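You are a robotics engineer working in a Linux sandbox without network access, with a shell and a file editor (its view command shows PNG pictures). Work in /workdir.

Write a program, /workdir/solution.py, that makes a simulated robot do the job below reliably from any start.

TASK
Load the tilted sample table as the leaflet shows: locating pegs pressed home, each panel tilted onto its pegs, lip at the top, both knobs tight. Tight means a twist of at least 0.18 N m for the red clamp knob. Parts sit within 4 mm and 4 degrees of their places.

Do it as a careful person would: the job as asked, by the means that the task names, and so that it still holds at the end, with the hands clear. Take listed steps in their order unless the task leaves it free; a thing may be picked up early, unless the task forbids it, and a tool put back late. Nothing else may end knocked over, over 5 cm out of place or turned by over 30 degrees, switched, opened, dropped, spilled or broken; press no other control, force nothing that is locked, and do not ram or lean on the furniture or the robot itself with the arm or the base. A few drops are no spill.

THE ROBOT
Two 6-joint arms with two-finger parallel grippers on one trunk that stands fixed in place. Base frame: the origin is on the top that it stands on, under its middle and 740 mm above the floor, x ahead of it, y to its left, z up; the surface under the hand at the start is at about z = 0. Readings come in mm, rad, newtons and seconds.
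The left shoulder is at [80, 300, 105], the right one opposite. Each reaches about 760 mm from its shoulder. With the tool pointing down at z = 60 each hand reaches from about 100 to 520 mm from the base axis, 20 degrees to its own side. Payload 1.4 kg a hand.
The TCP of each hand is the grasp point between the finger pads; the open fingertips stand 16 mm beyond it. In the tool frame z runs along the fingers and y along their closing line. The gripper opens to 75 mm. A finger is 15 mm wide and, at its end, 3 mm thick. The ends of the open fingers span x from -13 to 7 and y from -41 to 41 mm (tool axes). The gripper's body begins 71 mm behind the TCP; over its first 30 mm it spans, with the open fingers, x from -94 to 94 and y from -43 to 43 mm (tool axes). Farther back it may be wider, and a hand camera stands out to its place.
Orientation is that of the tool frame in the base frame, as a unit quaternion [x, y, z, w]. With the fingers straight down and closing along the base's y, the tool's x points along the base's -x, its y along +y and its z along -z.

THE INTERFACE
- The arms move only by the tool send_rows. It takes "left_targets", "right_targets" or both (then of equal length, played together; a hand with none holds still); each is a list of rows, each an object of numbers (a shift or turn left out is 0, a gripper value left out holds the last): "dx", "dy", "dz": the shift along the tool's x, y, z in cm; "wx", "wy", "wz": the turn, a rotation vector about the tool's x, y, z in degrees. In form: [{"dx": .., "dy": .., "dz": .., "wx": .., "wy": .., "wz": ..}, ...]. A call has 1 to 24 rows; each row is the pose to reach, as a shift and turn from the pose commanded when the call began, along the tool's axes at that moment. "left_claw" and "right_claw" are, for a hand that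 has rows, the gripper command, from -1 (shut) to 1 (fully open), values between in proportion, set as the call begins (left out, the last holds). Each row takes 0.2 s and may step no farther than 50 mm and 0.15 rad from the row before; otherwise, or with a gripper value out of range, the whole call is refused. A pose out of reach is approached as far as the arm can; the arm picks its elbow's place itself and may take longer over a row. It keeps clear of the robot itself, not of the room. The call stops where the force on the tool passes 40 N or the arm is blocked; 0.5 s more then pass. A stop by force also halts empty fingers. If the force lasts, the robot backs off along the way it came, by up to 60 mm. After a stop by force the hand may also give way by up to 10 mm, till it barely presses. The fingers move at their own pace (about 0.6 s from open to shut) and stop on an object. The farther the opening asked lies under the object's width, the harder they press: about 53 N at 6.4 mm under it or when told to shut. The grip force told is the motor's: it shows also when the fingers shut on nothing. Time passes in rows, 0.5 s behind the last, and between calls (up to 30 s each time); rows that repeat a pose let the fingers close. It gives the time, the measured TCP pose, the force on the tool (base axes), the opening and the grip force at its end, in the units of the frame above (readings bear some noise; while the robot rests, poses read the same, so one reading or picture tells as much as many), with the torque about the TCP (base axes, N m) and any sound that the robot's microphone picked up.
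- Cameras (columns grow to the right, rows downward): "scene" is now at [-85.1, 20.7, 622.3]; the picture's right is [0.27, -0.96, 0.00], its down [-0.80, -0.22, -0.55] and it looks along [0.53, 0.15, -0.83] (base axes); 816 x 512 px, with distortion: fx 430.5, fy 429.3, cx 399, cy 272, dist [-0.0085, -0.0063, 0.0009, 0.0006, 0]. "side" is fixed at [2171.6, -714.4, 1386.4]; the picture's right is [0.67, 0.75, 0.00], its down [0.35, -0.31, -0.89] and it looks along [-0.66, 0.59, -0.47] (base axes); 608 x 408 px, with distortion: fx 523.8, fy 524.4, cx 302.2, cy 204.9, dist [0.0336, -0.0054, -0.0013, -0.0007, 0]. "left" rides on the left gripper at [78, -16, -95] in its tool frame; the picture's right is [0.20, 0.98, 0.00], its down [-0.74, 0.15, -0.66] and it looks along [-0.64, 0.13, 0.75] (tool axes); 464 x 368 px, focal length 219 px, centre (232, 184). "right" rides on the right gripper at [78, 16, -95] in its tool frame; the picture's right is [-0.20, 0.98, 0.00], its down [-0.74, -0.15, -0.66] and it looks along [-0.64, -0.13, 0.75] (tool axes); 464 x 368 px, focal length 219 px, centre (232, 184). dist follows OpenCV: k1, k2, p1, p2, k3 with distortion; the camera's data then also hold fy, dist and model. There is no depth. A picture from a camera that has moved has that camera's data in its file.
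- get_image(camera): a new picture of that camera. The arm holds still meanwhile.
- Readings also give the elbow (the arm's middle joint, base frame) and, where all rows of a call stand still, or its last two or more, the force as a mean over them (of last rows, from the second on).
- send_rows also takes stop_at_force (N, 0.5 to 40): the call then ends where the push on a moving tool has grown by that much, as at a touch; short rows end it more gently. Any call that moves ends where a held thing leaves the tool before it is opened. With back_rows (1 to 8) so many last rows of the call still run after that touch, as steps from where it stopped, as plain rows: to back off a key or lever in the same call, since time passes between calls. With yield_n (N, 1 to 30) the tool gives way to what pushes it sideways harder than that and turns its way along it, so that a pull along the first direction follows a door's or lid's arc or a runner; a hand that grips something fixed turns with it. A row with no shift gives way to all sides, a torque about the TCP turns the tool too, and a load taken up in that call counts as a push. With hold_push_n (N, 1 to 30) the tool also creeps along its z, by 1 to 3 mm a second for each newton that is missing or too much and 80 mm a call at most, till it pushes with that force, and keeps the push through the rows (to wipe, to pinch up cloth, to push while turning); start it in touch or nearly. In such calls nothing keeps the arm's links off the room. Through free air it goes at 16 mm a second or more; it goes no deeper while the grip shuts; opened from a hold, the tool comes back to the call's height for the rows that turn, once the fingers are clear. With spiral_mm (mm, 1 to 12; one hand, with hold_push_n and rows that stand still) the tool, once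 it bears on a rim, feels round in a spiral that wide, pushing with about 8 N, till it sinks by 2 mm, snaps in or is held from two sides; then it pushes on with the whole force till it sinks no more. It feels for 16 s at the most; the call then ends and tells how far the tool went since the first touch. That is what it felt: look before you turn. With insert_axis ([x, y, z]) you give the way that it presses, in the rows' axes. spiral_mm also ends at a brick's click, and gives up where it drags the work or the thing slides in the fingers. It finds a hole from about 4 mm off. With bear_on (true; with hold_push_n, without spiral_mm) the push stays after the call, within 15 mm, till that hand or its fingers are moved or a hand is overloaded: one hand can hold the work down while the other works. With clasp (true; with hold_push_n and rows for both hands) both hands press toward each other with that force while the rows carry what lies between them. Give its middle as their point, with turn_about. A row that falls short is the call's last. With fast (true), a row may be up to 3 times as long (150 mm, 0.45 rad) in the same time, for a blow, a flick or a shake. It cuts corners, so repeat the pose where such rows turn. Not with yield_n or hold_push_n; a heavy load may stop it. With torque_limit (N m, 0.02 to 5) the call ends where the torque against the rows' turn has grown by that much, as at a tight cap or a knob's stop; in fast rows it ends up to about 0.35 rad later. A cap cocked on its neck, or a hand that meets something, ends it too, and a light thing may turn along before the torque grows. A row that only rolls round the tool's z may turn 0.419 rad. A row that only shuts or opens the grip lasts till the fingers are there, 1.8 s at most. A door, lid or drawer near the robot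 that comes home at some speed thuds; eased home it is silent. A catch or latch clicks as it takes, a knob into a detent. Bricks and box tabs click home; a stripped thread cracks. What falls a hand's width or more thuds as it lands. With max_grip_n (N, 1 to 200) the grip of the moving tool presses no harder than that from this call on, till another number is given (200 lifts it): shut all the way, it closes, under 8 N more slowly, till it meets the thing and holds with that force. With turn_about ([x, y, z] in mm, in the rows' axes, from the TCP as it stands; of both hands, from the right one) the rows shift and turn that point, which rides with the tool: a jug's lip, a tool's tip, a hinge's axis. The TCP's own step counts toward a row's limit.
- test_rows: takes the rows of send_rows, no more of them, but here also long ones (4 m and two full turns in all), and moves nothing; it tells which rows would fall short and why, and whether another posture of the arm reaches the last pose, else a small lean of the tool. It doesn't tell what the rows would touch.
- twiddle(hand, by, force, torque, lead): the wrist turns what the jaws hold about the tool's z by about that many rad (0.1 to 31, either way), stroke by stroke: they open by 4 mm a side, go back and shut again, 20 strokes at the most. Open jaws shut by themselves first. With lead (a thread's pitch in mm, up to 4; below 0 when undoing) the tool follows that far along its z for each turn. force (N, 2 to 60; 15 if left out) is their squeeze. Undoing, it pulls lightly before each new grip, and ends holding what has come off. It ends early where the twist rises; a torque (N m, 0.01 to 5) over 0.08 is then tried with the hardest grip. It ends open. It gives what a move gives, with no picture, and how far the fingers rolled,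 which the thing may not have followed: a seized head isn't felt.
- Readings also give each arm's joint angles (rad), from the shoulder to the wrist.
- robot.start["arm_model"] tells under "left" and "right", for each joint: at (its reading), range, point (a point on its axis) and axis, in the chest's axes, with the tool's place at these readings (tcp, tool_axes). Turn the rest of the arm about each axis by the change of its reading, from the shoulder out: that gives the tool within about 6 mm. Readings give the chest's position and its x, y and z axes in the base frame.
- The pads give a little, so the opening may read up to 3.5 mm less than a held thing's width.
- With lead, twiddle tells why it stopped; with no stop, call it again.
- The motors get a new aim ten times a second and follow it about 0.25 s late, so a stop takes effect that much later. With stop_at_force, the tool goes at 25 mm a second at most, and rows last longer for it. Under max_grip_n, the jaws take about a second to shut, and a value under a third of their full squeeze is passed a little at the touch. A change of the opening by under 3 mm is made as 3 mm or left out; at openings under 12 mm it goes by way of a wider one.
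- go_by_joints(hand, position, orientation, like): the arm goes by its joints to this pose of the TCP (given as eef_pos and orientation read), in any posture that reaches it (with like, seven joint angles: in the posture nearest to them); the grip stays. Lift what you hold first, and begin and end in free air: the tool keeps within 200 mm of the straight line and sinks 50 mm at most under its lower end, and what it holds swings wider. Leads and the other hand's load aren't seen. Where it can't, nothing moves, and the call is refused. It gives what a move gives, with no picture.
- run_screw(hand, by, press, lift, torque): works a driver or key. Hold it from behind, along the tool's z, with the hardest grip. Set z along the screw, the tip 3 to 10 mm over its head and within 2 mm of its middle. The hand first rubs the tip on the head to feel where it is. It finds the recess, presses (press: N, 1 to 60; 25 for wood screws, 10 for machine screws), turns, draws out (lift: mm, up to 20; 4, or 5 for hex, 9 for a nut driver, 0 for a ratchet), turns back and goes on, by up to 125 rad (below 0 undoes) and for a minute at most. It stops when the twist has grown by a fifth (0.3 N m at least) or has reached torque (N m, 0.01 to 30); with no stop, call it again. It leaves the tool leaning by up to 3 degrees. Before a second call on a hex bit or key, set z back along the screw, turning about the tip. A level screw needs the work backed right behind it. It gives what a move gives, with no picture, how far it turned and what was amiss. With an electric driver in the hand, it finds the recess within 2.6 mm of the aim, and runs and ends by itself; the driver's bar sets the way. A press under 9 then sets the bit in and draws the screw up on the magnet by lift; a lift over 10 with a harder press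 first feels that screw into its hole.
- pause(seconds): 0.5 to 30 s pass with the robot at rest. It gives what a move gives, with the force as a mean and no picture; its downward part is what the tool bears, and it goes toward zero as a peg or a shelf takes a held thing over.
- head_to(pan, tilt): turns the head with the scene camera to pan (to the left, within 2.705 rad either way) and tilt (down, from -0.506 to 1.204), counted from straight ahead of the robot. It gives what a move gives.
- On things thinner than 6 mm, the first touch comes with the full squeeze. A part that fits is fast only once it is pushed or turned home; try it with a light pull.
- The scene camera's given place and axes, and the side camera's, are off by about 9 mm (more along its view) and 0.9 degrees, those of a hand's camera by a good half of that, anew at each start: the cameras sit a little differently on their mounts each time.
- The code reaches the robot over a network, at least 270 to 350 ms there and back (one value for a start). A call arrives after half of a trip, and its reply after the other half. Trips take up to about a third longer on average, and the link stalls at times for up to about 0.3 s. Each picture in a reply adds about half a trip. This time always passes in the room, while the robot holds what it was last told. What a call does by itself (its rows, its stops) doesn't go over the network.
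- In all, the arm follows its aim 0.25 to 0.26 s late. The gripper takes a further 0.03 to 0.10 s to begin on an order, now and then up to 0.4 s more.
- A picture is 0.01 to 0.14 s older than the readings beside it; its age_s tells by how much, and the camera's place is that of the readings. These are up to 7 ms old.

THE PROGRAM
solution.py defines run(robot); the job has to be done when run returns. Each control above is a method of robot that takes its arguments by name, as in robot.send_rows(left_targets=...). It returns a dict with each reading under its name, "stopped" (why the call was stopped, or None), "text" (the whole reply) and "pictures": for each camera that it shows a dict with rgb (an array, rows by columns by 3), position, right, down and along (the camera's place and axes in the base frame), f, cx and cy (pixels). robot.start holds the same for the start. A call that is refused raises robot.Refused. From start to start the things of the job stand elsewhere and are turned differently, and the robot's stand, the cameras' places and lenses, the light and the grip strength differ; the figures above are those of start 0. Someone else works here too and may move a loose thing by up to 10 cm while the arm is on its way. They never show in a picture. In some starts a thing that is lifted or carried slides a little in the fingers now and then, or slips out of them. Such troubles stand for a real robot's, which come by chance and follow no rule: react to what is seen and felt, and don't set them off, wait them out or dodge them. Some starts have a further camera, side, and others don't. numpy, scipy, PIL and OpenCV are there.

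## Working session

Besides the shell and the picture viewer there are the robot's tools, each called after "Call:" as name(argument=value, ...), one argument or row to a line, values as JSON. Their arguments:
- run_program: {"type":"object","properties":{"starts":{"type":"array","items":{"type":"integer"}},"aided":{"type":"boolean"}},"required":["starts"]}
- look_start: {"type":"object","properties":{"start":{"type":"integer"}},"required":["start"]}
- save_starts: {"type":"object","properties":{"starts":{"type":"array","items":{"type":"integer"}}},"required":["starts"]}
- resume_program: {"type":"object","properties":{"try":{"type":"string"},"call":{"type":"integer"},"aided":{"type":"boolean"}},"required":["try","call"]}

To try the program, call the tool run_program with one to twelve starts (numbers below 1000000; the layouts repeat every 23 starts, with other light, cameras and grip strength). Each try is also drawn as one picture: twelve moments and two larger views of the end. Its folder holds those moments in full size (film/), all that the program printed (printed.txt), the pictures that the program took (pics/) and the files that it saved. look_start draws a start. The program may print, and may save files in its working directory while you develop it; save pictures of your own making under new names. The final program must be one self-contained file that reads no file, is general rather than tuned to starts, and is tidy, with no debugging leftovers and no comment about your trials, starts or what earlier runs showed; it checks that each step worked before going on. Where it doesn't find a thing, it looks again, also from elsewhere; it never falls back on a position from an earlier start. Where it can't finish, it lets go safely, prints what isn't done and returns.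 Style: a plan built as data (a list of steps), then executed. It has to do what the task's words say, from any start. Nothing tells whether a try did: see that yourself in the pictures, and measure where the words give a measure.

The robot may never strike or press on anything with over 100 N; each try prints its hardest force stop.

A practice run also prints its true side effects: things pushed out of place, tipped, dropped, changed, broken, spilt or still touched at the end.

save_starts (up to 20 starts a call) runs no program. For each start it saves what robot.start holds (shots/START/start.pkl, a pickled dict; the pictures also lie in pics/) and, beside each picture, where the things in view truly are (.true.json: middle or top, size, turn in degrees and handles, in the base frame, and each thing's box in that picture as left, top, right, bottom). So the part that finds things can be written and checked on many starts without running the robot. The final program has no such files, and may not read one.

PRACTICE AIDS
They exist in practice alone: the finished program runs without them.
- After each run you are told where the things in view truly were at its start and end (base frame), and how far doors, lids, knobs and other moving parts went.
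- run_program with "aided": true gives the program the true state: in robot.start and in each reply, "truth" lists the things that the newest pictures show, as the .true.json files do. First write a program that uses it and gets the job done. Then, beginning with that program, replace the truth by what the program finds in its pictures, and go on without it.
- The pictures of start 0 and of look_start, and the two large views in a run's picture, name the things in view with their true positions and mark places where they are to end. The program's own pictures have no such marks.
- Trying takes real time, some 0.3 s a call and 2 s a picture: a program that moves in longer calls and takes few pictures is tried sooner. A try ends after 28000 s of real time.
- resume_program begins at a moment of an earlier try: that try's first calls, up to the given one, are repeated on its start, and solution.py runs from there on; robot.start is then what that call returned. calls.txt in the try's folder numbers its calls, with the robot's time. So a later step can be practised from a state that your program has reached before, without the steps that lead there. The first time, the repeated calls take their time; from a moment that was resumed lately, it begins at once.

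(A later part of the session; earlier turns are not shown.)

Call:
run_program(
  starts=[110,111,112,113,114,115,116,117,118,119,120,121],
)

```text
start 110: the program ran to its end; ended at 1218 s after 547 calls; force stops 0; side effects: none; picture: runs/049_start110/film.png
truly, at the start (base frame, mm): silver sample panel middle [223.0, 443.0, 41.0], turned -98.0 degrees; gold sample panel middle [427.0, 452.0, 41.0], turned -87.0 degrees; black sample panel middle [570.0, -204.0, 41.0], turned -68.0 degrees; white locating peg middle [244.0, -168.0, 25.0], turned -124.0 degrees; white locating peg middle [289.0, -198.0, 25.0], turned -124.0 degrees; white locating peg middle [215.0, -211.0, 25.0], turned -124.0 degrees; white locating peg middle [260.0, -241.0, 25.0], turned -124.0 degrees; white locating peg middle [186.0, -255.0, 25.0], turned -124.0 degrees; white locating peg middle [376.0, -279.0, 10.0], turned 155.0 degrees; red clamp knob middle [349.0, -421.0, 13.0], turned -79.0 degrees; red clamp knob middle [536.0, -416.0, 13.0], turned 141.0 degrees; panel rest middle [223.0, 443.0, 15.0], turned -98.0 degrees; peg block middle [237.0, -226.0, 10.0], turned -124.0 degrees; panel rest middle [570.0, -204.0, 15.0], turned -68.0 degrees; panel rest middle [427.0, 452.0, 15.0], turned -87.0 degrees; leaflet middle [639.0, 418.0, 133.0], turned -90.0 degrees
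truly, at the end (base frame, mm): silver sample panel middle [382.0, -26.0, 133.0], turned -90.0 degrees; gold sample panel middle [382.0, 227.0, 133.0], turned -90.0 degrees; black sample panel middle [382.0, 99.0, 133.0], turned -90.0 degrees; white locating peg middle [329.0, 5.0, 67.0], turned -123.0 degrees; white locating peg middle [329.0, 69.0, 67.0], turned -115.0 degrees; white locating peg middle [329.0, 131.0, 67.0], turned -156.0 degrees; white locating peg middle [329.0, -57.0, 67.0], turned -106.0 degrees; white locating peg middle [329.0, 257.0, 67.0], turned -120.0 degrees; white locating peg middle [329.0, 195.0, 67.0], turned -97.0 degrees; red clamp knob middle [383.0, 163.0, 139.0], turned -40.0 degrees; red clamp knob middle [383.0, 37.0, 139.0], turned 123.0 degrees; peg block middle [238.0, -226.0, 10.0], turned -124.0 degrees; panel rest middle [223.0, 443.0, 15.0], turned -98.0 degrees; panel rest middle [427.0, 452.0, 15.0], turned -87.0 degrees
The table is loaded.

start 111: the program ran to its end; ended at 1559 s after 706 calls; force stops 0; side effects: none; picture: runs/049_start111/film.png
truly, at the start (base frame, mm): silver sample panel middle [271.0, 353.0, 41.0], turned -90.0 degrees; gold sample panel middle [443.0, 384.0, 41.0], turned -82.0 degrees; black sample panel middle [599.0, -115.0, 41.0], turned -126.0 degrees; white locating peg middle [331.0, -170.0, 25.0], turned -91.0 degrees; white locating peg middle [330.0, -222.0, 25.0], turned -91.0 degrees; white locating peg middle [175.0, -234.0, 10.0], turned -39.0 degrees; white locating peg middle [409.0, -202.0, 10.0], turned -101.0 degrees; red clamp knob middle [334.0, -367.0, 13.0], turned -24.0 degrees; red clamp knob middle [508.0, -317.0, 13.0],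 turned 47.0 degrees; panel rest middle [271.0, 353.0, 15.0], turned -90.0 degrees; peg block middle [303.0, -222.0, 10.0], turned -91.0 degrees; panel rest middle [443.0, 384.0, 15.0], turned -82.0 degrees; panel rest middle [599.0, -115.0, 15.0], turned -126.0 degrees; batch tag carton middle [750.0, -535.0, 45.0], turned -101.0 degrees; leaflet middle [706.0, 488.0, 133.0], turned -87.0 degrees
truly, at the end (base frame, mm): silver sample panel middle [432.0, -25.0, 133.0], turned -90.0 degrees; gold sample panel middle [432.0, 228.0, 133.0], turned -90.0 degrees; black sample panel middle [432.0, 101.0, 133.0], turned -90.0 degrees; white locating peg middle [378.0, 257.0, 67.0], turned 97.0 degrees; white locating peg middle [378.0, 5.0, 67.0], turned -53.0 degrees; white locating peg middle [379.0, 195.0, 67.0], turned 88.0 degrees; white locating peg middle [378.0, -57.0, 67.0], turned -61.0 degrees; white locating peg middle [378.0, 131.0, 67.0], turned 91.0 degrees; white locating peg middle [379.0, 69.0, 67.0], turned 104.0 degrees; red clamp knob middle [433.0, 163.0, 139.0], turned -20.0 degrees; red clamp knob middle [433.0, 37.0, 139.0], turned -157.0 degrees; peg block middle [303.0, -222.0, 10.0], turned -91.0 degrees; panel rest middle [443.0, 384.0, 15.0], turned -82.0 degrees
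Setback in "press peg 2 home": the peg does not lie as it was seen.
The table is loaded.

start 112: the program ran to its end; ended at 1276 s after 584 calls; force stops 0; side effects: none; picture: runs/049_start112/film.png
truly, at the start (base frame, mm): silver sample panel middle [240.0, 305.0, 41.0], turned -125.0 degrees; gold sample panel middle [468.0, 389.0, 41.0], turned -58.0 degrees; black sample panel middle [597.0, -131.0, 41.0], turned -114.0 degrees; white locating peg middle [442.0, -160.0, 10.0], turned 118.0 degrees; white locating peg middle [321.0, -38.0, 10.0], turned -103.0 degrees; white locating peg middle [263.0, -234.0, 10.0], turned -93.0 degrees; white locating peg middle [420.0, -238.0, 10.0], turned 56.0 degrees; white locating peg middle [132.0, -127.0, 25.0], turned -118.0 degrees; white locating peg middle [180.0, -152.0, 25.0], turned -118.0 degrees; red clamp knob middle [351.0, -312.0, 13.0], turned 61.0 degrees; red clamp knob middle [402.0, -403.0, 13.0], turned -154.0 degrees; panel rest middle [240.0, 305.0, 15.0], turned -125.0 degrees; panel rest middle [468.0, 389.0, 15.0], turned -58.0 degrees; panel rest middle [597.0, -131.0, 15.0], turned -114.0 degrees; peg block middle [180.0, -94.0, 10.0], turned -118.0 degrees; batch tag carton middle [750.0, -535.0, 45.0], turned -101.0 degrees
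truly, at the end (base frame, mm): silver sample panel middle [432.0, -25.0, 133.0], turned -90.0 degrees; gold sample panel middle [432.0, 226.0, 133.0], turned -90.0 degrees; black sample panel middle [432.0, 102.0, 133.0], turned -90.0 degrees; white locating peg middle [379.0, 195.0, 67.0], turned -96.0 degrees; white locating peg middle [379.0, 257.0, 67.0], turned -105.0 degrees; white locating peg middle [379.0, 69.0, 67.0], turned -75.0 degrees; white locating peg middle [379.0, 131.0, 67.0], turned -154.0 degrees; white locating peg middle [379.0, 5.0, 67.0], turned -178.0 degrees; white locating peg middle [378.0, -57.0, 67.0], turned -137.0 degrees; red clamp knob middle [433.0, 163.0, 139.0], turned 70.0 degrees; red clamp knob middle [433.0, 37.0, 139.0], turned -28.0 degrees; panel rest middle [240.0, 305.0, 15.0], turned -125.0 degrees; peg block middle [180.0, -94.0, 10.0], turned -118.0 degrees; panel rest middle [468.0, 389.0, 15.0], turned -58.0 degrees
The table is loaded.

start 113: the program ran to its end; ended at 1293 s after 584 calls; force stops 0; side effects: none; picture: runs/049_start113/film.png
truly, at the start (base frame, mm): silver sample panel middle [273.0, 368.0, 41.0], turned -89.0 degrees; gold sample panel middle [504.0, 420.0, 41.0], turned -99.0 degrees; black sample panel middle [535.0, -138.0, 41.0], turned -67.0 degrees; white locating peg middle [100.0, -32.0, 10.0], turned 113.0 degrees; white locating peg middle [323.0, -7.0, 10.0], turned 165.0 degrees; white locating peg middle [299.0, -155.0, 25.0], turned -90.0 degrees; white locating peg middle [353.0, -154.0, 25.0], turned -90.0 degrees; white locating peg middle [222.0, -172.0, 10.0], turned 38.0 degrees; red clamp knob middle [370.0, -284.0, 13.0], turned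 -52.0 degrees; red clamp knob middle [511.0, -264.0, 13.0], turned -177.0 degrees; panel rest middle [273.0, 368.0, 15.0], turned -89.0 degrees; peg block middle [326.0, -154.0, 10.0], turned -90.0 degrees; panel rest middle [504.0, 420.0, 15.0], turned -99.0 degrees; panel rest middle [535.0, -138.0, 15.0], turned -67.0 degrees; batch tag carton middle [750.0, -485.0, 45.0], turned -101.0 degrees; leaflet middle [718.0, 601.0, 133.0], turned -92.0 degrees
truly, at the end (base frame, mm): silver sample panel middle [432.0, 24.0, 133.0], turned -90.0 degrees; gold sample panel middle [432.0, 276.0, 133.0], turned -90.0 degrees; black sample panel middle [432.0, 150.0, 133.0], turned -90.0 degrees; white locating peg middle [379.0, 245.0, 67.0], turned -93.0 degrees; white locating peg middle [379.0, 307.0, 67.0], turned -72.0 degrees; white locating peg middle [379.0, -7.0, 67.0], turned -60.0 degrees; white locating peg middle [379.0, 55.0, 67.0], turned -51.0 degrees; white locating peg middle [379.0, 119.0, 67.0], turned -98.0 degrees; white locating peg middle [379.0, 181.0, 67.0], turned -119.0 degrees; red clamp knob middle [433.0, 213.0, 139.0], turned -43.0 degrees; red clamp knob middle [433.0, 87.0, 139.0], turned -24.0 degrees; panel rest middle [273.0, 368.0, 15.0], turned -89.0 degrees; peg block middle [326.0, -154.0, 10.0], turned -89.0 degrees; panel rest middle [504.0, 420.0, 15.0], turned -99.0 degrees
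The table is loaded.

start 114: the program ran to its end; ended at 1257 s after 573 calls; force stops 0; side effects: none; picture: runs/049_start114/film.png
truly, at the start (base frame, mm): silver sample panel middle [244.0, 258.0, 41.0], turned -89.0 degrees; gold sample panel middle [469.0, 342.0, 41.0], turned -111.0 degrees; black sample panel middle [459.0, -296.0, 41.0], turned -71.0 degrees; white locating peg middle [181.0, -125.0, 10.0], turned 5.0 degrees; white locating peg middle [262.0, -113.0, 10.0], turned -151.0 degrees; white locating peg middle [221.0, -340.0, 25.0], turned -89.0 degrees; white locating peg middle [275.0, -339.0, 25.0], turned -89.0 degrees; white locating peg middle [154.0, -394.0, 10.0], turned 18.0 degrees; white locating peg middle [276.0, -391.0, 25.0], turned -89.0 degrees; red clamp knob middle [358.0, -498.0, 13.0], turned 12.0 degrees; red clamp knob middle [427.0, -456.0, 13.0], turned 65.0 degrees; panel rest middle [469.0, 342.0, 15.0], turned -111.0 degrees; panel rest middle [244.0, 258.0, 15.0], turned -89.0 degrees; leaflet middle [678.0, 414.0, 133.0], turned -92.0 degrees; peg block middle [248.0, -340.0, 10.0], turned -89.0 degrees; panel rest middle [459.0, -296.0, 15.0], turned -71.0 degrees
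truly, at the end (base frame, mm): silver sample panel middle [382.0, -126.0, 133.0], turned -90.0 degrees; gold sample panel middle [382.0, 128.0, 133.0], turned -90.0 degrees; black sample panel middle [382.0, 0.0, 133.0], turned -90.0 degrees; white locating peg middle [328.0, 31.0, 67.0], turned -68.0 degrees; white locating peg middle [328.0, 157.0, 67.0], turned 88.0 degrees; white locating peg middle [329.0, -31.0, 67.0], turned -128.0 degrees; white locating peg middle [329.0, -95.0, 67.0], turned -96.0 degrees; white locating peg middle [328.0, 95.0, 67.0], turned -86.0 degrees; white locating peg middle [328.0, -157.0, 67.0], turned 16.0 degrees; red clamp knob middle [383.0, 63.0, 139.0], turned -19.0 degrees; red clamp knob middle [383.0, -63.0, 139.0], turned 36.0 degrees; peg block middle [248.0, -340.0, 10.0], turned -89.0 degrees; panel rest middle [244.0, 258.0, 15.0], turned -89.0 degrees; panel rest middle [459.0, -296.0, 15.0], turned -71.0 degrees
The table is loaded.

start 115: the program ran to its end; ended at 1261 s after 550 calls; force stops 0; side effects: none; picture: runs/049_start115/film.png
truly, at the start (base frame, mm): silver sample panel middle [152.0, 460.0, 41.0], turned -122.0 degrees; gold sample panel middle [440.0, 510.0, 41.0], turned -112.0 degrees; black sample panel middle [523.0, -87.0, 41.0], turned -61.0 degrees; white locating peg middle [220.0, 33.0, 10.0], turned -3.0 degrees; white locating peg middle [277.0, 3.0, 10.0], turned -16.0 degrees; white locating peg middle [238.0, -120.0, 25.0], turned -90.0 degrees; white locating peg middle [292.0, -120.0, 25.0], turned -90.0 degrees; white locating peg middle [292.0, -172.0, 25.0], turned -90.0 degrees; red clamp knob middle [417.0, -219.0, 13.0], turned -47.0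 degrees; red clamp knob middle [435.0, -332.0, 13.0], turned -76.0 degrees; peg block middle [265.0, -120.0, 10.0], turned -90.0 degrees; panel rest middle [152.0, 460.0, 15.0], turned -122.0 degrees; panel rest middle [523.0, -87.0, 15.0], turned -61.0 degrees; panel rest middle [440.0, 510.0, 15.0], turned -112.0 degrees; batch tag carton middle [700.0, -435.0, 45.0], turned -101.0 degrees
truly, at the end (base frame, mm): silver sample panel middle [382.0, 74.0, 133.0], turned -90.0 degrees; gold sample panel middle [382.0, 326.0, 133.0], turned -90.0 degrees; black sample panel middle [382.0, 201.0, 133.0], turned -90.0 degrees; white locating peg middle [328.0, 231.0, 67.0], turned -92.0 degrees; white locating peg middle [329.0, 295.0, 67.0], turned -59.0 degrees; white locating peg middle [328.0, 105.0, 67.0], turned -129.0 degrees; white locating peg middle [328.0, 169.0, 67.0], turned -68.0 degrees; white locating peg middle [329.0, 357.0, 67.0], turned -38.0 degrees; white locating peg middle [328.0, 43.0, 67.0], turned -139.0 degrees; red clamp knob middle [383.0, 263.0, 139.0], turned -34.0 degrees; red clamp knob middle [383.0, 137.0, 139.0], turned -10.0 degrees; panel rest middle [152.0, 460.0, 15.0], turned -122.0 degrees; peg block middle [265.0, -120.0, 10.0], turned -90.0 degrees; panel rest middle [440.0, 509.0, 15.0], turned -112.0 degrees
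Setback in "press peg 2 home": the peg does not lie as it was seen.
The table is loaded.

start 116: the program ran to its end; ended at 1287 s after 577 calls; force stops 0; side effects: none; picture: runs/049_start116/film.png
truly, at the start (base frame, mm): silver sample panel middle [268.0, 372.0, 41.0], turned -64.0 degrees; gold sample panel middle [469.0, 472.0, 41.0], turned -113.0 degrees; black sample panel middle [541.0, -136.0, 41.0], turned -57.0 degrees; white locating peg middle [241.0, -29.0, 10.0], turned 76.0 degrees; white locating peg middle [296.0, 51.0, 10.0], turned 31.0 degrees; white locating peg middle [300.0, -148.0, 25.0], turned -98.0 degrees; white locating peg middle [353.0, -156.0, 25.0], turned -98.0 degrees; white locating peg middle [172.0, -238.0, 10.0], turned 126.0 degrees; white locating peg middle [346.0, -207.0, 25.0], turned -98.0 degrees; red clamp knob middle [405.0, -318.0, 13.0], turned -68.0 degrees; red clamp knob middle [538.0, -287.0, 13.0], turned 30.0 degrees; peg block middle [327.0, -152.0, 10.0], turned -98.0 degrees; panel rest middle [268.0, 372.0, 15.0], turned -64.0 degrees; panel rest middle [541.0, -136.0, 15.0], turned -57.0 degrees; panel rest middle [469.0, 472.0, 15.0], turned -113.0 degrees; batch tag carton middle [750.0, -485.0, 45.0], turned -101.0 degrees
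truly, at the end (base frame, mm): silver sample panel middle [432.0, 24.0, 133.0], turned -90.0 degrees; gold sample panel middle [432.0, 276.0, 133.0], turned -90.0 degrees; black sample panel middle [432.0, 151.0, 133.0], turned -90.0 degrees; white locating peg middle [379.0, 245.0, 67.0], turned -96.0 degrees; white locating peg middle [379.0, 307.0, 67.0], turned -104.0 degrees; white locating peg middle [378.0, 55.0, 67.0], turned -58.0 degrees; white locating peg middle [379.0, 119.0, 67.0], turned -58.0 degrees; white locating peg middle [379.0, 181.0, 67.0], turned -104.0 degrees; white locating peg middle [379.0, -7.0, 67.0], turned -59.0 degrees; red clamp knob middle [433.0, 213.0, 139.0], turned -49.0 degrees; red clamp knob middle [433.0, 87.0, 139.0], turned -179.0 degrees; panel rest middle [267.0, 372.0, 15.0], turned -64.0 degrees; peg block middle [326.0, -152.0, 10.0], turned -98.0 degrees; panel rest middle [469.0, 472.0, 15.0], turned -113.0 degrees
Setback in "start the right knob": the knob does not lie as it was seen.
The table is loaded.

start 117: the program ran to its end; ended at 1354 s after 621 calls; force stops 0; side effects: none; picture: runs/049_start117/film.png
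truly, at the start (base frame, mm): silver sample panel middle [270.0, 357.0, 41.0], turned -85.0 degrees; gold sample panel middle [486.0, 462.0, 41.0], turned -99.0 degrees; black sample panel middle [609.0, -66.0, 41.0], turned -91.0 degrees; white locating peg middle [294.0, 48.0, 10.0], turned -20.0 degrees; white locating peg middle [312.0, -46.0, 10.0], turned -161.0 degrees; white locating peg middle [114.0, -56.0, 10.0], turned 158.0 degrees; white locating peg middle [439.0, -116.0, 10.0], turned 97.0 degrees; white locating peg middle [209.0, -175.0, 10.0], turned 91.0 degrees; white locating peg middle [342.0, -222.0, 25.0], turned -90.0 degrees; red clamp knob middle [428.0, -207.0, 13.0], turned 49.0 degrees; red clamp knob middle [425.0, -274.0, 13.0], turned 169.0 degrees; panel rest middle [270.0, 357.0, 15.0], turned -85.0 degrees; peg block middle [315.0, -170.0, 10.0], turned -90.0 degrees; panel rest middle [486.0, 462.0, 15.0], turned -99.0 degrees; panel rest middle [609.0, -66.0, 15.0], turned -91.0 degrees; batch tag carton middle [750.0, -485.0, 45.0], turned -101.0 degrees
truly, at the end (base frame, mm): silver sample panel middle [432.0, 24.0, 133.0], turned -90.0 degrees; gold sample panel middle [432.0, 276.0, 133.0], turned -90.0 degrees; black sample panel middle [432.0, 151.0, 133.0], turned -90.0 degrees; white locating peg middle [379.0, 181.0, 67.0], turned -100.0 degrees; white locating peg middle [379.0, 245.0, 67.0], turned -90.0 degrees; white locating peg middle [378.0, 119.0, 67.0], turned -112.0 degrees; white locating peg middle [379.0, 307.0, 67.0], turned -125.0 degrees; white locating peg middle [379.0, 55.0, 67.0], turned -60.0 degrees; white locating peg middle [379.0, -7.0, 67.0], turned -51.0 degrees; red clamp knob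 middle [433.0, 87.0, 139.0], turned 50.0 degrees; red clamp knob middle [433.0, 213.0, 139.0], turned 179.0 degrees; panel rest middle [270.0, 357.0, 15.0], turned -85.0 degrees; peg block middle [315.0, -170.0, 10.0], turned -90.0 degrees; panel rest middle [486.0, 462.0, 15.0], turned -99.0 degrees
Setback in "tilt the black panel onto its pegs": the black panel has shifted too far in the fingers.
Setback in "start the right knob": the knob does not lie as it was seen.
The table is loaded.

start 118: the program ran to its end; ended at 1305 s after 593 calls; force stops 0; side effects: none; picture: runs/049_start118/film.png
truly, at the start (base frame, mm): silver sample panel middle [194.0, 399.0, 41.0], turned -81.0 degrees; gold sample panel middle [388.0, 459.0, 41.0], turned -76.0 degrees; black sample panel middle [527.0, -164.0, 41.0], turned -90.0 degrees; white locating peg middle [217.0, -26.0, 10.0], turned 98.0 degrees; white locating peg middle [163.0, -80.0, 10.0], turned 14.0 degrees; white locating peg middle [138.0, -186.0, 10.0], turned 138.0 degrees; white locating peg middle [292.0, -220.0, 25.0], turned -90.0 degrees; white locating peg middle [314.0, -396.0, 10.0], turned -49.0 degrees; white locating peg middle [292.0, -272.0, 25.0], turned -90.0 degrees; red clamp knob middle [413.0, -219.0, 13.0], turned -103.0 degrees; red clamp knob middle [457.0, -348.0, 13.0], turned -97.0 degrees; peg block middle [265.0, -220.0, 10.0], turned -90.0 degrees; panel rest middle [194.0, 399.0, 15.0], turned -81.0 degrees; panel rest middle [527.0, -164.0, 15.0], turned -90.0 degrees; panel rest middle [388.0, 459.0, 15.0], turned -76.0 degrees; batch tag carton middle [700.0, -535.0, 45.0], turned -101.0 degrees
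truly, at the end (base frame, mm): silver sample panel middle [382.0, -26.0, 133.0], turned -90.0 degrees; gold sample panel middle [382.0, 228.0, 133.0], turned -90.0 degrees; black sample panel middle [382.0, 101.0, 133.0], turned -90.0 degrees; white locating peg middle [328.0, 195.0, 67.0], turned -118.0 degrees; white locating peg middle [329.0, 131.0, 67.0], turned 75.0 degrees; white locating peg middle [329.0, 69.0, 67.0], turned -76.0 degrees; white locating peg middle [329.0, 5.0, 67.0], turned -69.0 degrees; white locating peg middle [328.0, 257.0, 67.0], turned -92.0 degrees; white locating peg middle [328.0, -57.0, 67.0], turned -70.0 degrees; red clamp knob middle [383.0, 163.0, 139.0], turned -122.0 degrees; red clamp knob middle [383.0, 37.0, 139.0], turned -140.0 degrees; peg block middle [264.0, -221.0, 10.0], turned -90.0 degrees; panel rest middle [194.0, 399.0, 15.0], turned -81.0 degrees
The table is loaded.

start 119: the program ran to its end; ended at 1383 s after 640 calls; force stops 0; side effects: none; picture: runs/049_start119/film.png
truly, at the start (base frame, mm): silver sample panel middle [245.0, 388.0, 41.0], turned -82.0 degrees; gold sample panel middle [490.0, 429.0, 41.0], turned -79.0 degrees; black sample panel middle [549.0, -188.0, 41.0], turned -80.0 degrees; white locating peg middle [199.0, 18.0, 10.0], turned -46.0 degrees; white locating peg middle [305.0, 50.0, 10.0], turned -32.0 degrees; white locating peg middle [203.0, -142.0, 10.0], turned 56.0 degrees; white locating peg middle [326.0, -161.0, 25.0], turned -90.0 degrees; white locating peg middle [171.0, -227.0, 10.0], turned -54.0 degrees; white locating peg middle [405.0, -174.0, 10.0], turned -93.0 degrees; red clamp knob middle [524.0, -305.0, 13.0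], turned -75.0 degrees; red clamp knob middle [341.0, -320.0, 13.0], turned 24.0 degrees; peg block middle [299.0, -161.0, 10.0], turned -90.0 degrees; panel rest middle [490.0, 429.0, 15.0], turned -79.0 degrees; panel rest middle [549.0, -188.0, 15.0], turned -80.0 degrees; panel rest middle [245.0, 388.0, 15.0], turned -82.0 degrees; batch tag carton middle [750.0, -485.0, 45.0], turned -101.0 degrees
truly, at the end (base frame, mm): silver sample panel middle [432.0, 25.0, 133.0], turned -90.0 degrees; gold sample panel middle [432.0, 276.0, 133.0], turned -90.0 degrees; black sample panel middle [432.0, 151.0, 133.0], turned -90.0 degrees; white locating peg middle [379.0, 119.0, 67.0], turned -90.0 degrees; white locating peg middle [379.0, 181.0, 67.0], turned -103.0 degrees; white locating peg middle [379.0, 245.0, 67.0], turned -83.0 degrees; white locating peg middle [378.0, -7.0, 67.0], turned -52.0 degrees; white locating peg middle [379.0, 55.0, 67.0], turned -58.0 degrees; white locating peg middle [379.0, 307.0, 67.0], turned -82.0 degrees; red clamp knob middle [433.0, 87.0, 139.0], turned -108.0 degrees; red clamp knob middle [433.0, 213.0, 139.0], turned 45.0 degrees; panel rest middle [245.0, 388.0, 15.0], turned -82.0 degrees; peg block middle [298.0, -161.0, 10.0], turned -90.0 degrees; panel rest middle [491.0, 430.0, 15.0], turned -78.0 degrees
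The table is loaded.

start 120: the program ran to its end; ended at 1373 s after 616 calls; force stops 0; side effects: none; picture: runs/049_start120/film.png
truly, at the start (base frame, mm): silver sample panel middle [206.0, 397.0, 41.0], turned -68.0 degrees; gold sample panel middle [407.0, 415.0, 41.0], turned -81.0 degrees; black sample panel middle [492.0, -116.0, 41.0], turned -97.0 degrees; white locating peg middle [266.0, -13.0, 10.0], turned -125.0 degrees; white locating peg middle [258.0, 64.0, 10.0], turned -144.0 degrees; white locating peg middle [78.0, -69.0, 10.0], turned -8.0 degrees; white locating peg middle [342.0, -170.0, 25.0], turned -90.0 degrees; white locating peg middle [406.0, -315.0, 10.0], turned 162.0 degrees; white locating peg middle [342.0, -222.0, 25.0], turned -90.0 degrees; red clamp knob middle [275.0, -368.0, 13.0], turned -121.0 degrees; red clamp knob middle [423.0, -381.0, 13.0], turned 177.0 degrees; panel rest middle [206.0, 397.0, 15.0], turned -68.0 degrees; panel rest middle [407.0, 415.0, 15.0], turned -81.0 degrees; peg block middle [315.0, -170.0, 10.0], turned -90.0 degrees; panel rest middle [492.0, -116.0, 15.0], turned -97.0 degrees; batch tag carton middle [750.0, -485.0, 45.0], turned -101.0 degrees
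truly, at the end (base frame, mm): silver sample panel middle [432.0, 23.0, 133.0], turned -90.0 degrees; gold sample panel middle [432.0, 277.0, 133.0], turned -90.0 degrees; black sample panel middle [432.0, 152.0, 133.0], turned -90.0 degrees; white locating peg middle [378.0, 181.0, 67.0], turned -114.0 degrees; white locating peg middle [379.0, 245.0, 67.0], turned -114.0 degrees; white locating peg middle [379.0, 307.0, 67.0], turned -104.0 degrees; white locating peg middle [378.0, 55.0, 67.0], turned -51.0 degrees; white locating peg middle [378.0, 119.0, 67.0], turned -97.0 degrees; white locating peg middle [378.0, -7.0, 67.0], turned -40.0 degrees; red clamp knob middle [433.0, 213.0, 139.0], turned -90.0 degrees; red clamp knob middle [433.0, 87.0, 139.0], turned -153.0 degrees; panel rest middle [206.0, 397.0, 15.0], turned -68.0 degrees; panel rest middle [406.0, 415.0, 15.0], turned -81.0 degrees; peg block middle [315.0, -170.0, 10.0], turned -90.0 degrees
Setback in "press peg 1 home": the left arm was stopped: out of reach.
Setback in "press peg 1 home": the right arm was stopped: out of reach.
The table is loaded.

start 121: the program ran to its end; ended at 1364 s after 623 calls; force stops 0; side effects: none; picture: runs/049_start121/film.png
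truly, at the start (base frame, mm): silver sample panel middle [230.0, 402.0, 41.0], turned -71.0 degrees; gold sample panel middle [447.0, 410.0, 41.0], turned -92.0 degrees; black sample panel middle [506.0, -208.0, 41.0], turned -59.0 degrees; white locating peg middle [200.0, -51.0, 10.0], turned 174.0 degrees; white locating peg middle [356.0, -206.0, 10.0], turned -101.0 degrees; white locating peg middle [109.0, -140.0, 10.0], turned 175.0 degrees; white locating peg middle [292.0, -220.0, 25.0], turned -90.0 degrees; white locating peg middle [158.0, -255.0, 10.0], turned 142.0 degrees; white locating peg middle [258.0, -326.0, 10.0], turned -21.0 degrees; red clamp knob middle [317.0, -409.0, 13.0], turned -74.0 degrees; red clamp knob middle [562.0, -372.0, 13.0], turned -44.0 degrees; panel rest middle [230.0, 402.0, 15.0], turned -71.0 degrees; panel rest middle [506.0, -208.0, 15.0], turned -59.0 degrees; peg block middle [265.0, -220.0, 10.0], turned -90.0 degrees; panel rest middle [447.0, 410.0, 15.0], turned -92.0 degrees; batch tag carton middle [700.0, -535.0, 45.0], turned -101.0 degrees
truly, at the end (base frame, mm): silver sample panel middle [382.0, -25.0, 133.0], turned -90.0 degrees; gold sample panel middle [382.0, 228.0, 133.0], turned -90.0 degrees; black sample panel middle [382.0, 99.0, 133.0], turned -90.0 degrees; white locating peg middle [329.0, 131.0, 67.0], turned 40.0 degrees; white locating peg middle [328.0, 257.0, 67.0], turned 36.0 degrees; white locating peg middle [329.0, 5.0, 67.0], turned 103.0 degrees; white locating peg middle [328.0, -57.0, 67.0], turned -70.0 degrees; white locating peg middle [329.0, 69.0, 67.0], turned -68.0 degrees; white locating peg middle [328.0, 195.0, 67.0], turned 52.0 degrees; red clamp knob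 middle [383.0, 163.0, 139.0], turned -53.0 degrees; red clamp knob middle [383.0, 37.0, 139.0], turned 23.0 degrees; peg block middle [265.0, -220.0, 10.0], turned -90.0 degrees; panel rest middle [230.0, 402.0, 15.0], turned -71.0 degrees; panel rest middle [447.0, 410.0, 15.0], turned -92.0 degrees
Setback in "start the right knob": the knob does not lie as it was seen.
Setback in "tighten the right knob": the fingers missed the knob.
The table is loaded.
```

View /workdir/runs/049_start121/film.png

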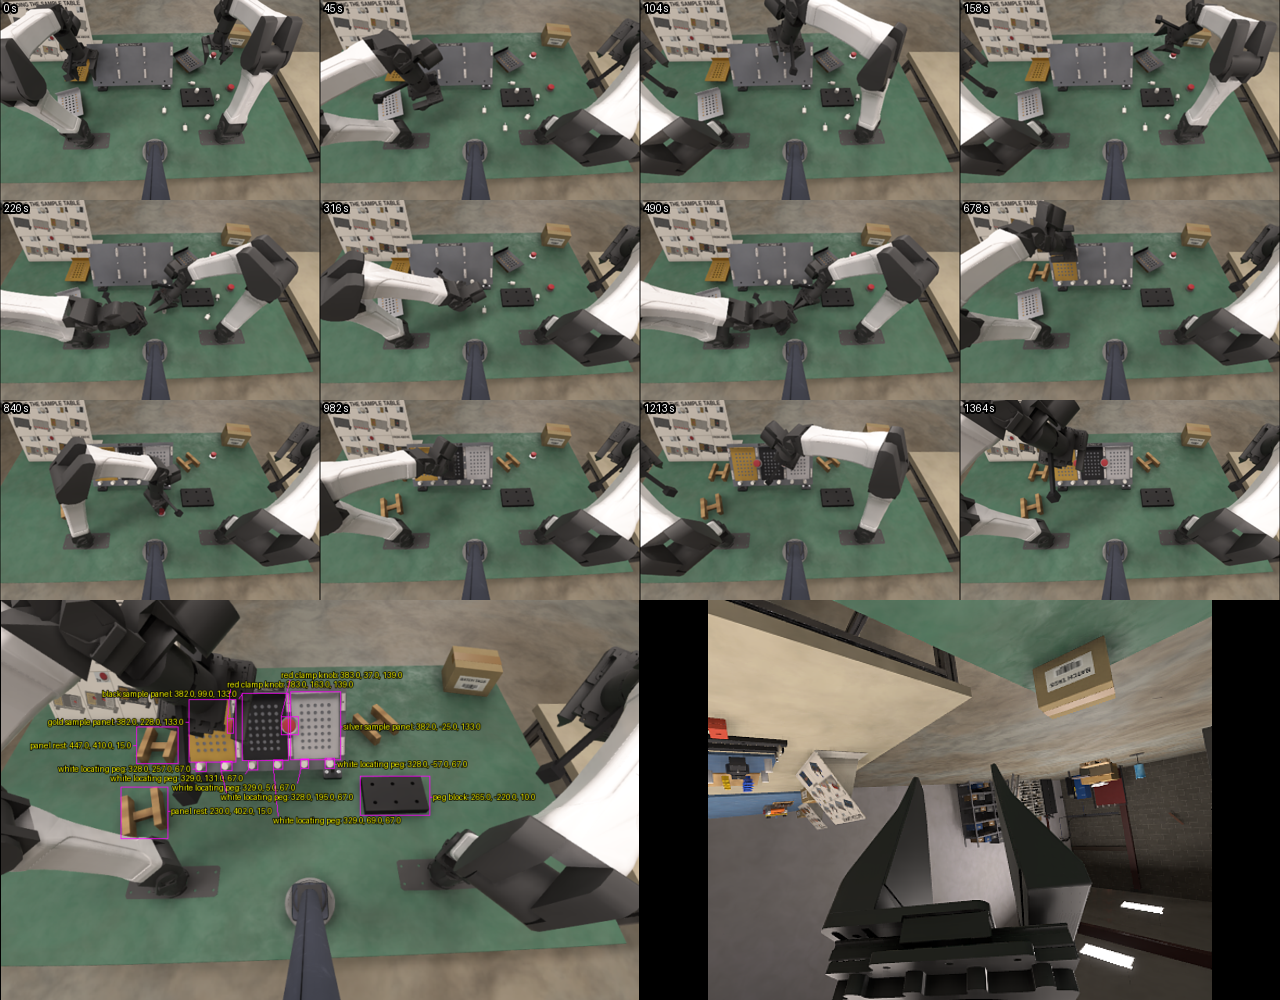

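```bash
cd /workdir; ls runs/049_start121 runs/049_start121/film; ls runs/049_start121/pics | tail; ls shots | wc -l; ls shots/0 shots/0/pics 2>/dev/null | head -30
```

```text
runs/049_start121:
calls.txt
film
film.png
pics
printed.txt
solution.py

runs/049_start121/film:
00_0s.png
01_45s.png
02_104s.png
03_158s.png
04_226s.png
05_316s.png
06_490s.png
07_678s.png
08_840s.png
09_982s.png
10_1213s.png
11_1364s.png
557_right.json
557_right.png
564_right.json
564_right.png
574_right.json
574_right.png
659_right.json
659_right.png
682_left.json
682_left.png
46
shots/0:
pics
start.pkl

shots/0/pics:
000_left.json
000_left.png
000_left.true.json
000_right.json
000_right.png
000_right.true.json
000_scene.json
000_scene.png
000_scene.true.json
000_side.json
000_side.png
000_side.true.json
```

```bash
cd /workdir && python3 - <<'E'
import glob,cv2,numpy as np
ims=[]
for s in range(110,122):
    f=sorted(glob.glob(f'runs/049_start{s}/pics/*_left.png'))[-1]
    im=cv2.imread(f)[:250,20:444].copy()
    cv2.putText(im,str(s),(5,20),0,0.7,(0,255,255),2);ims.append(im)
cv2.imwrite('v/end049.png',np.vstack([np.hstack(ims[i:i+3]) for i in range(0,12,3)]))
E
```

```text
(no output)
```

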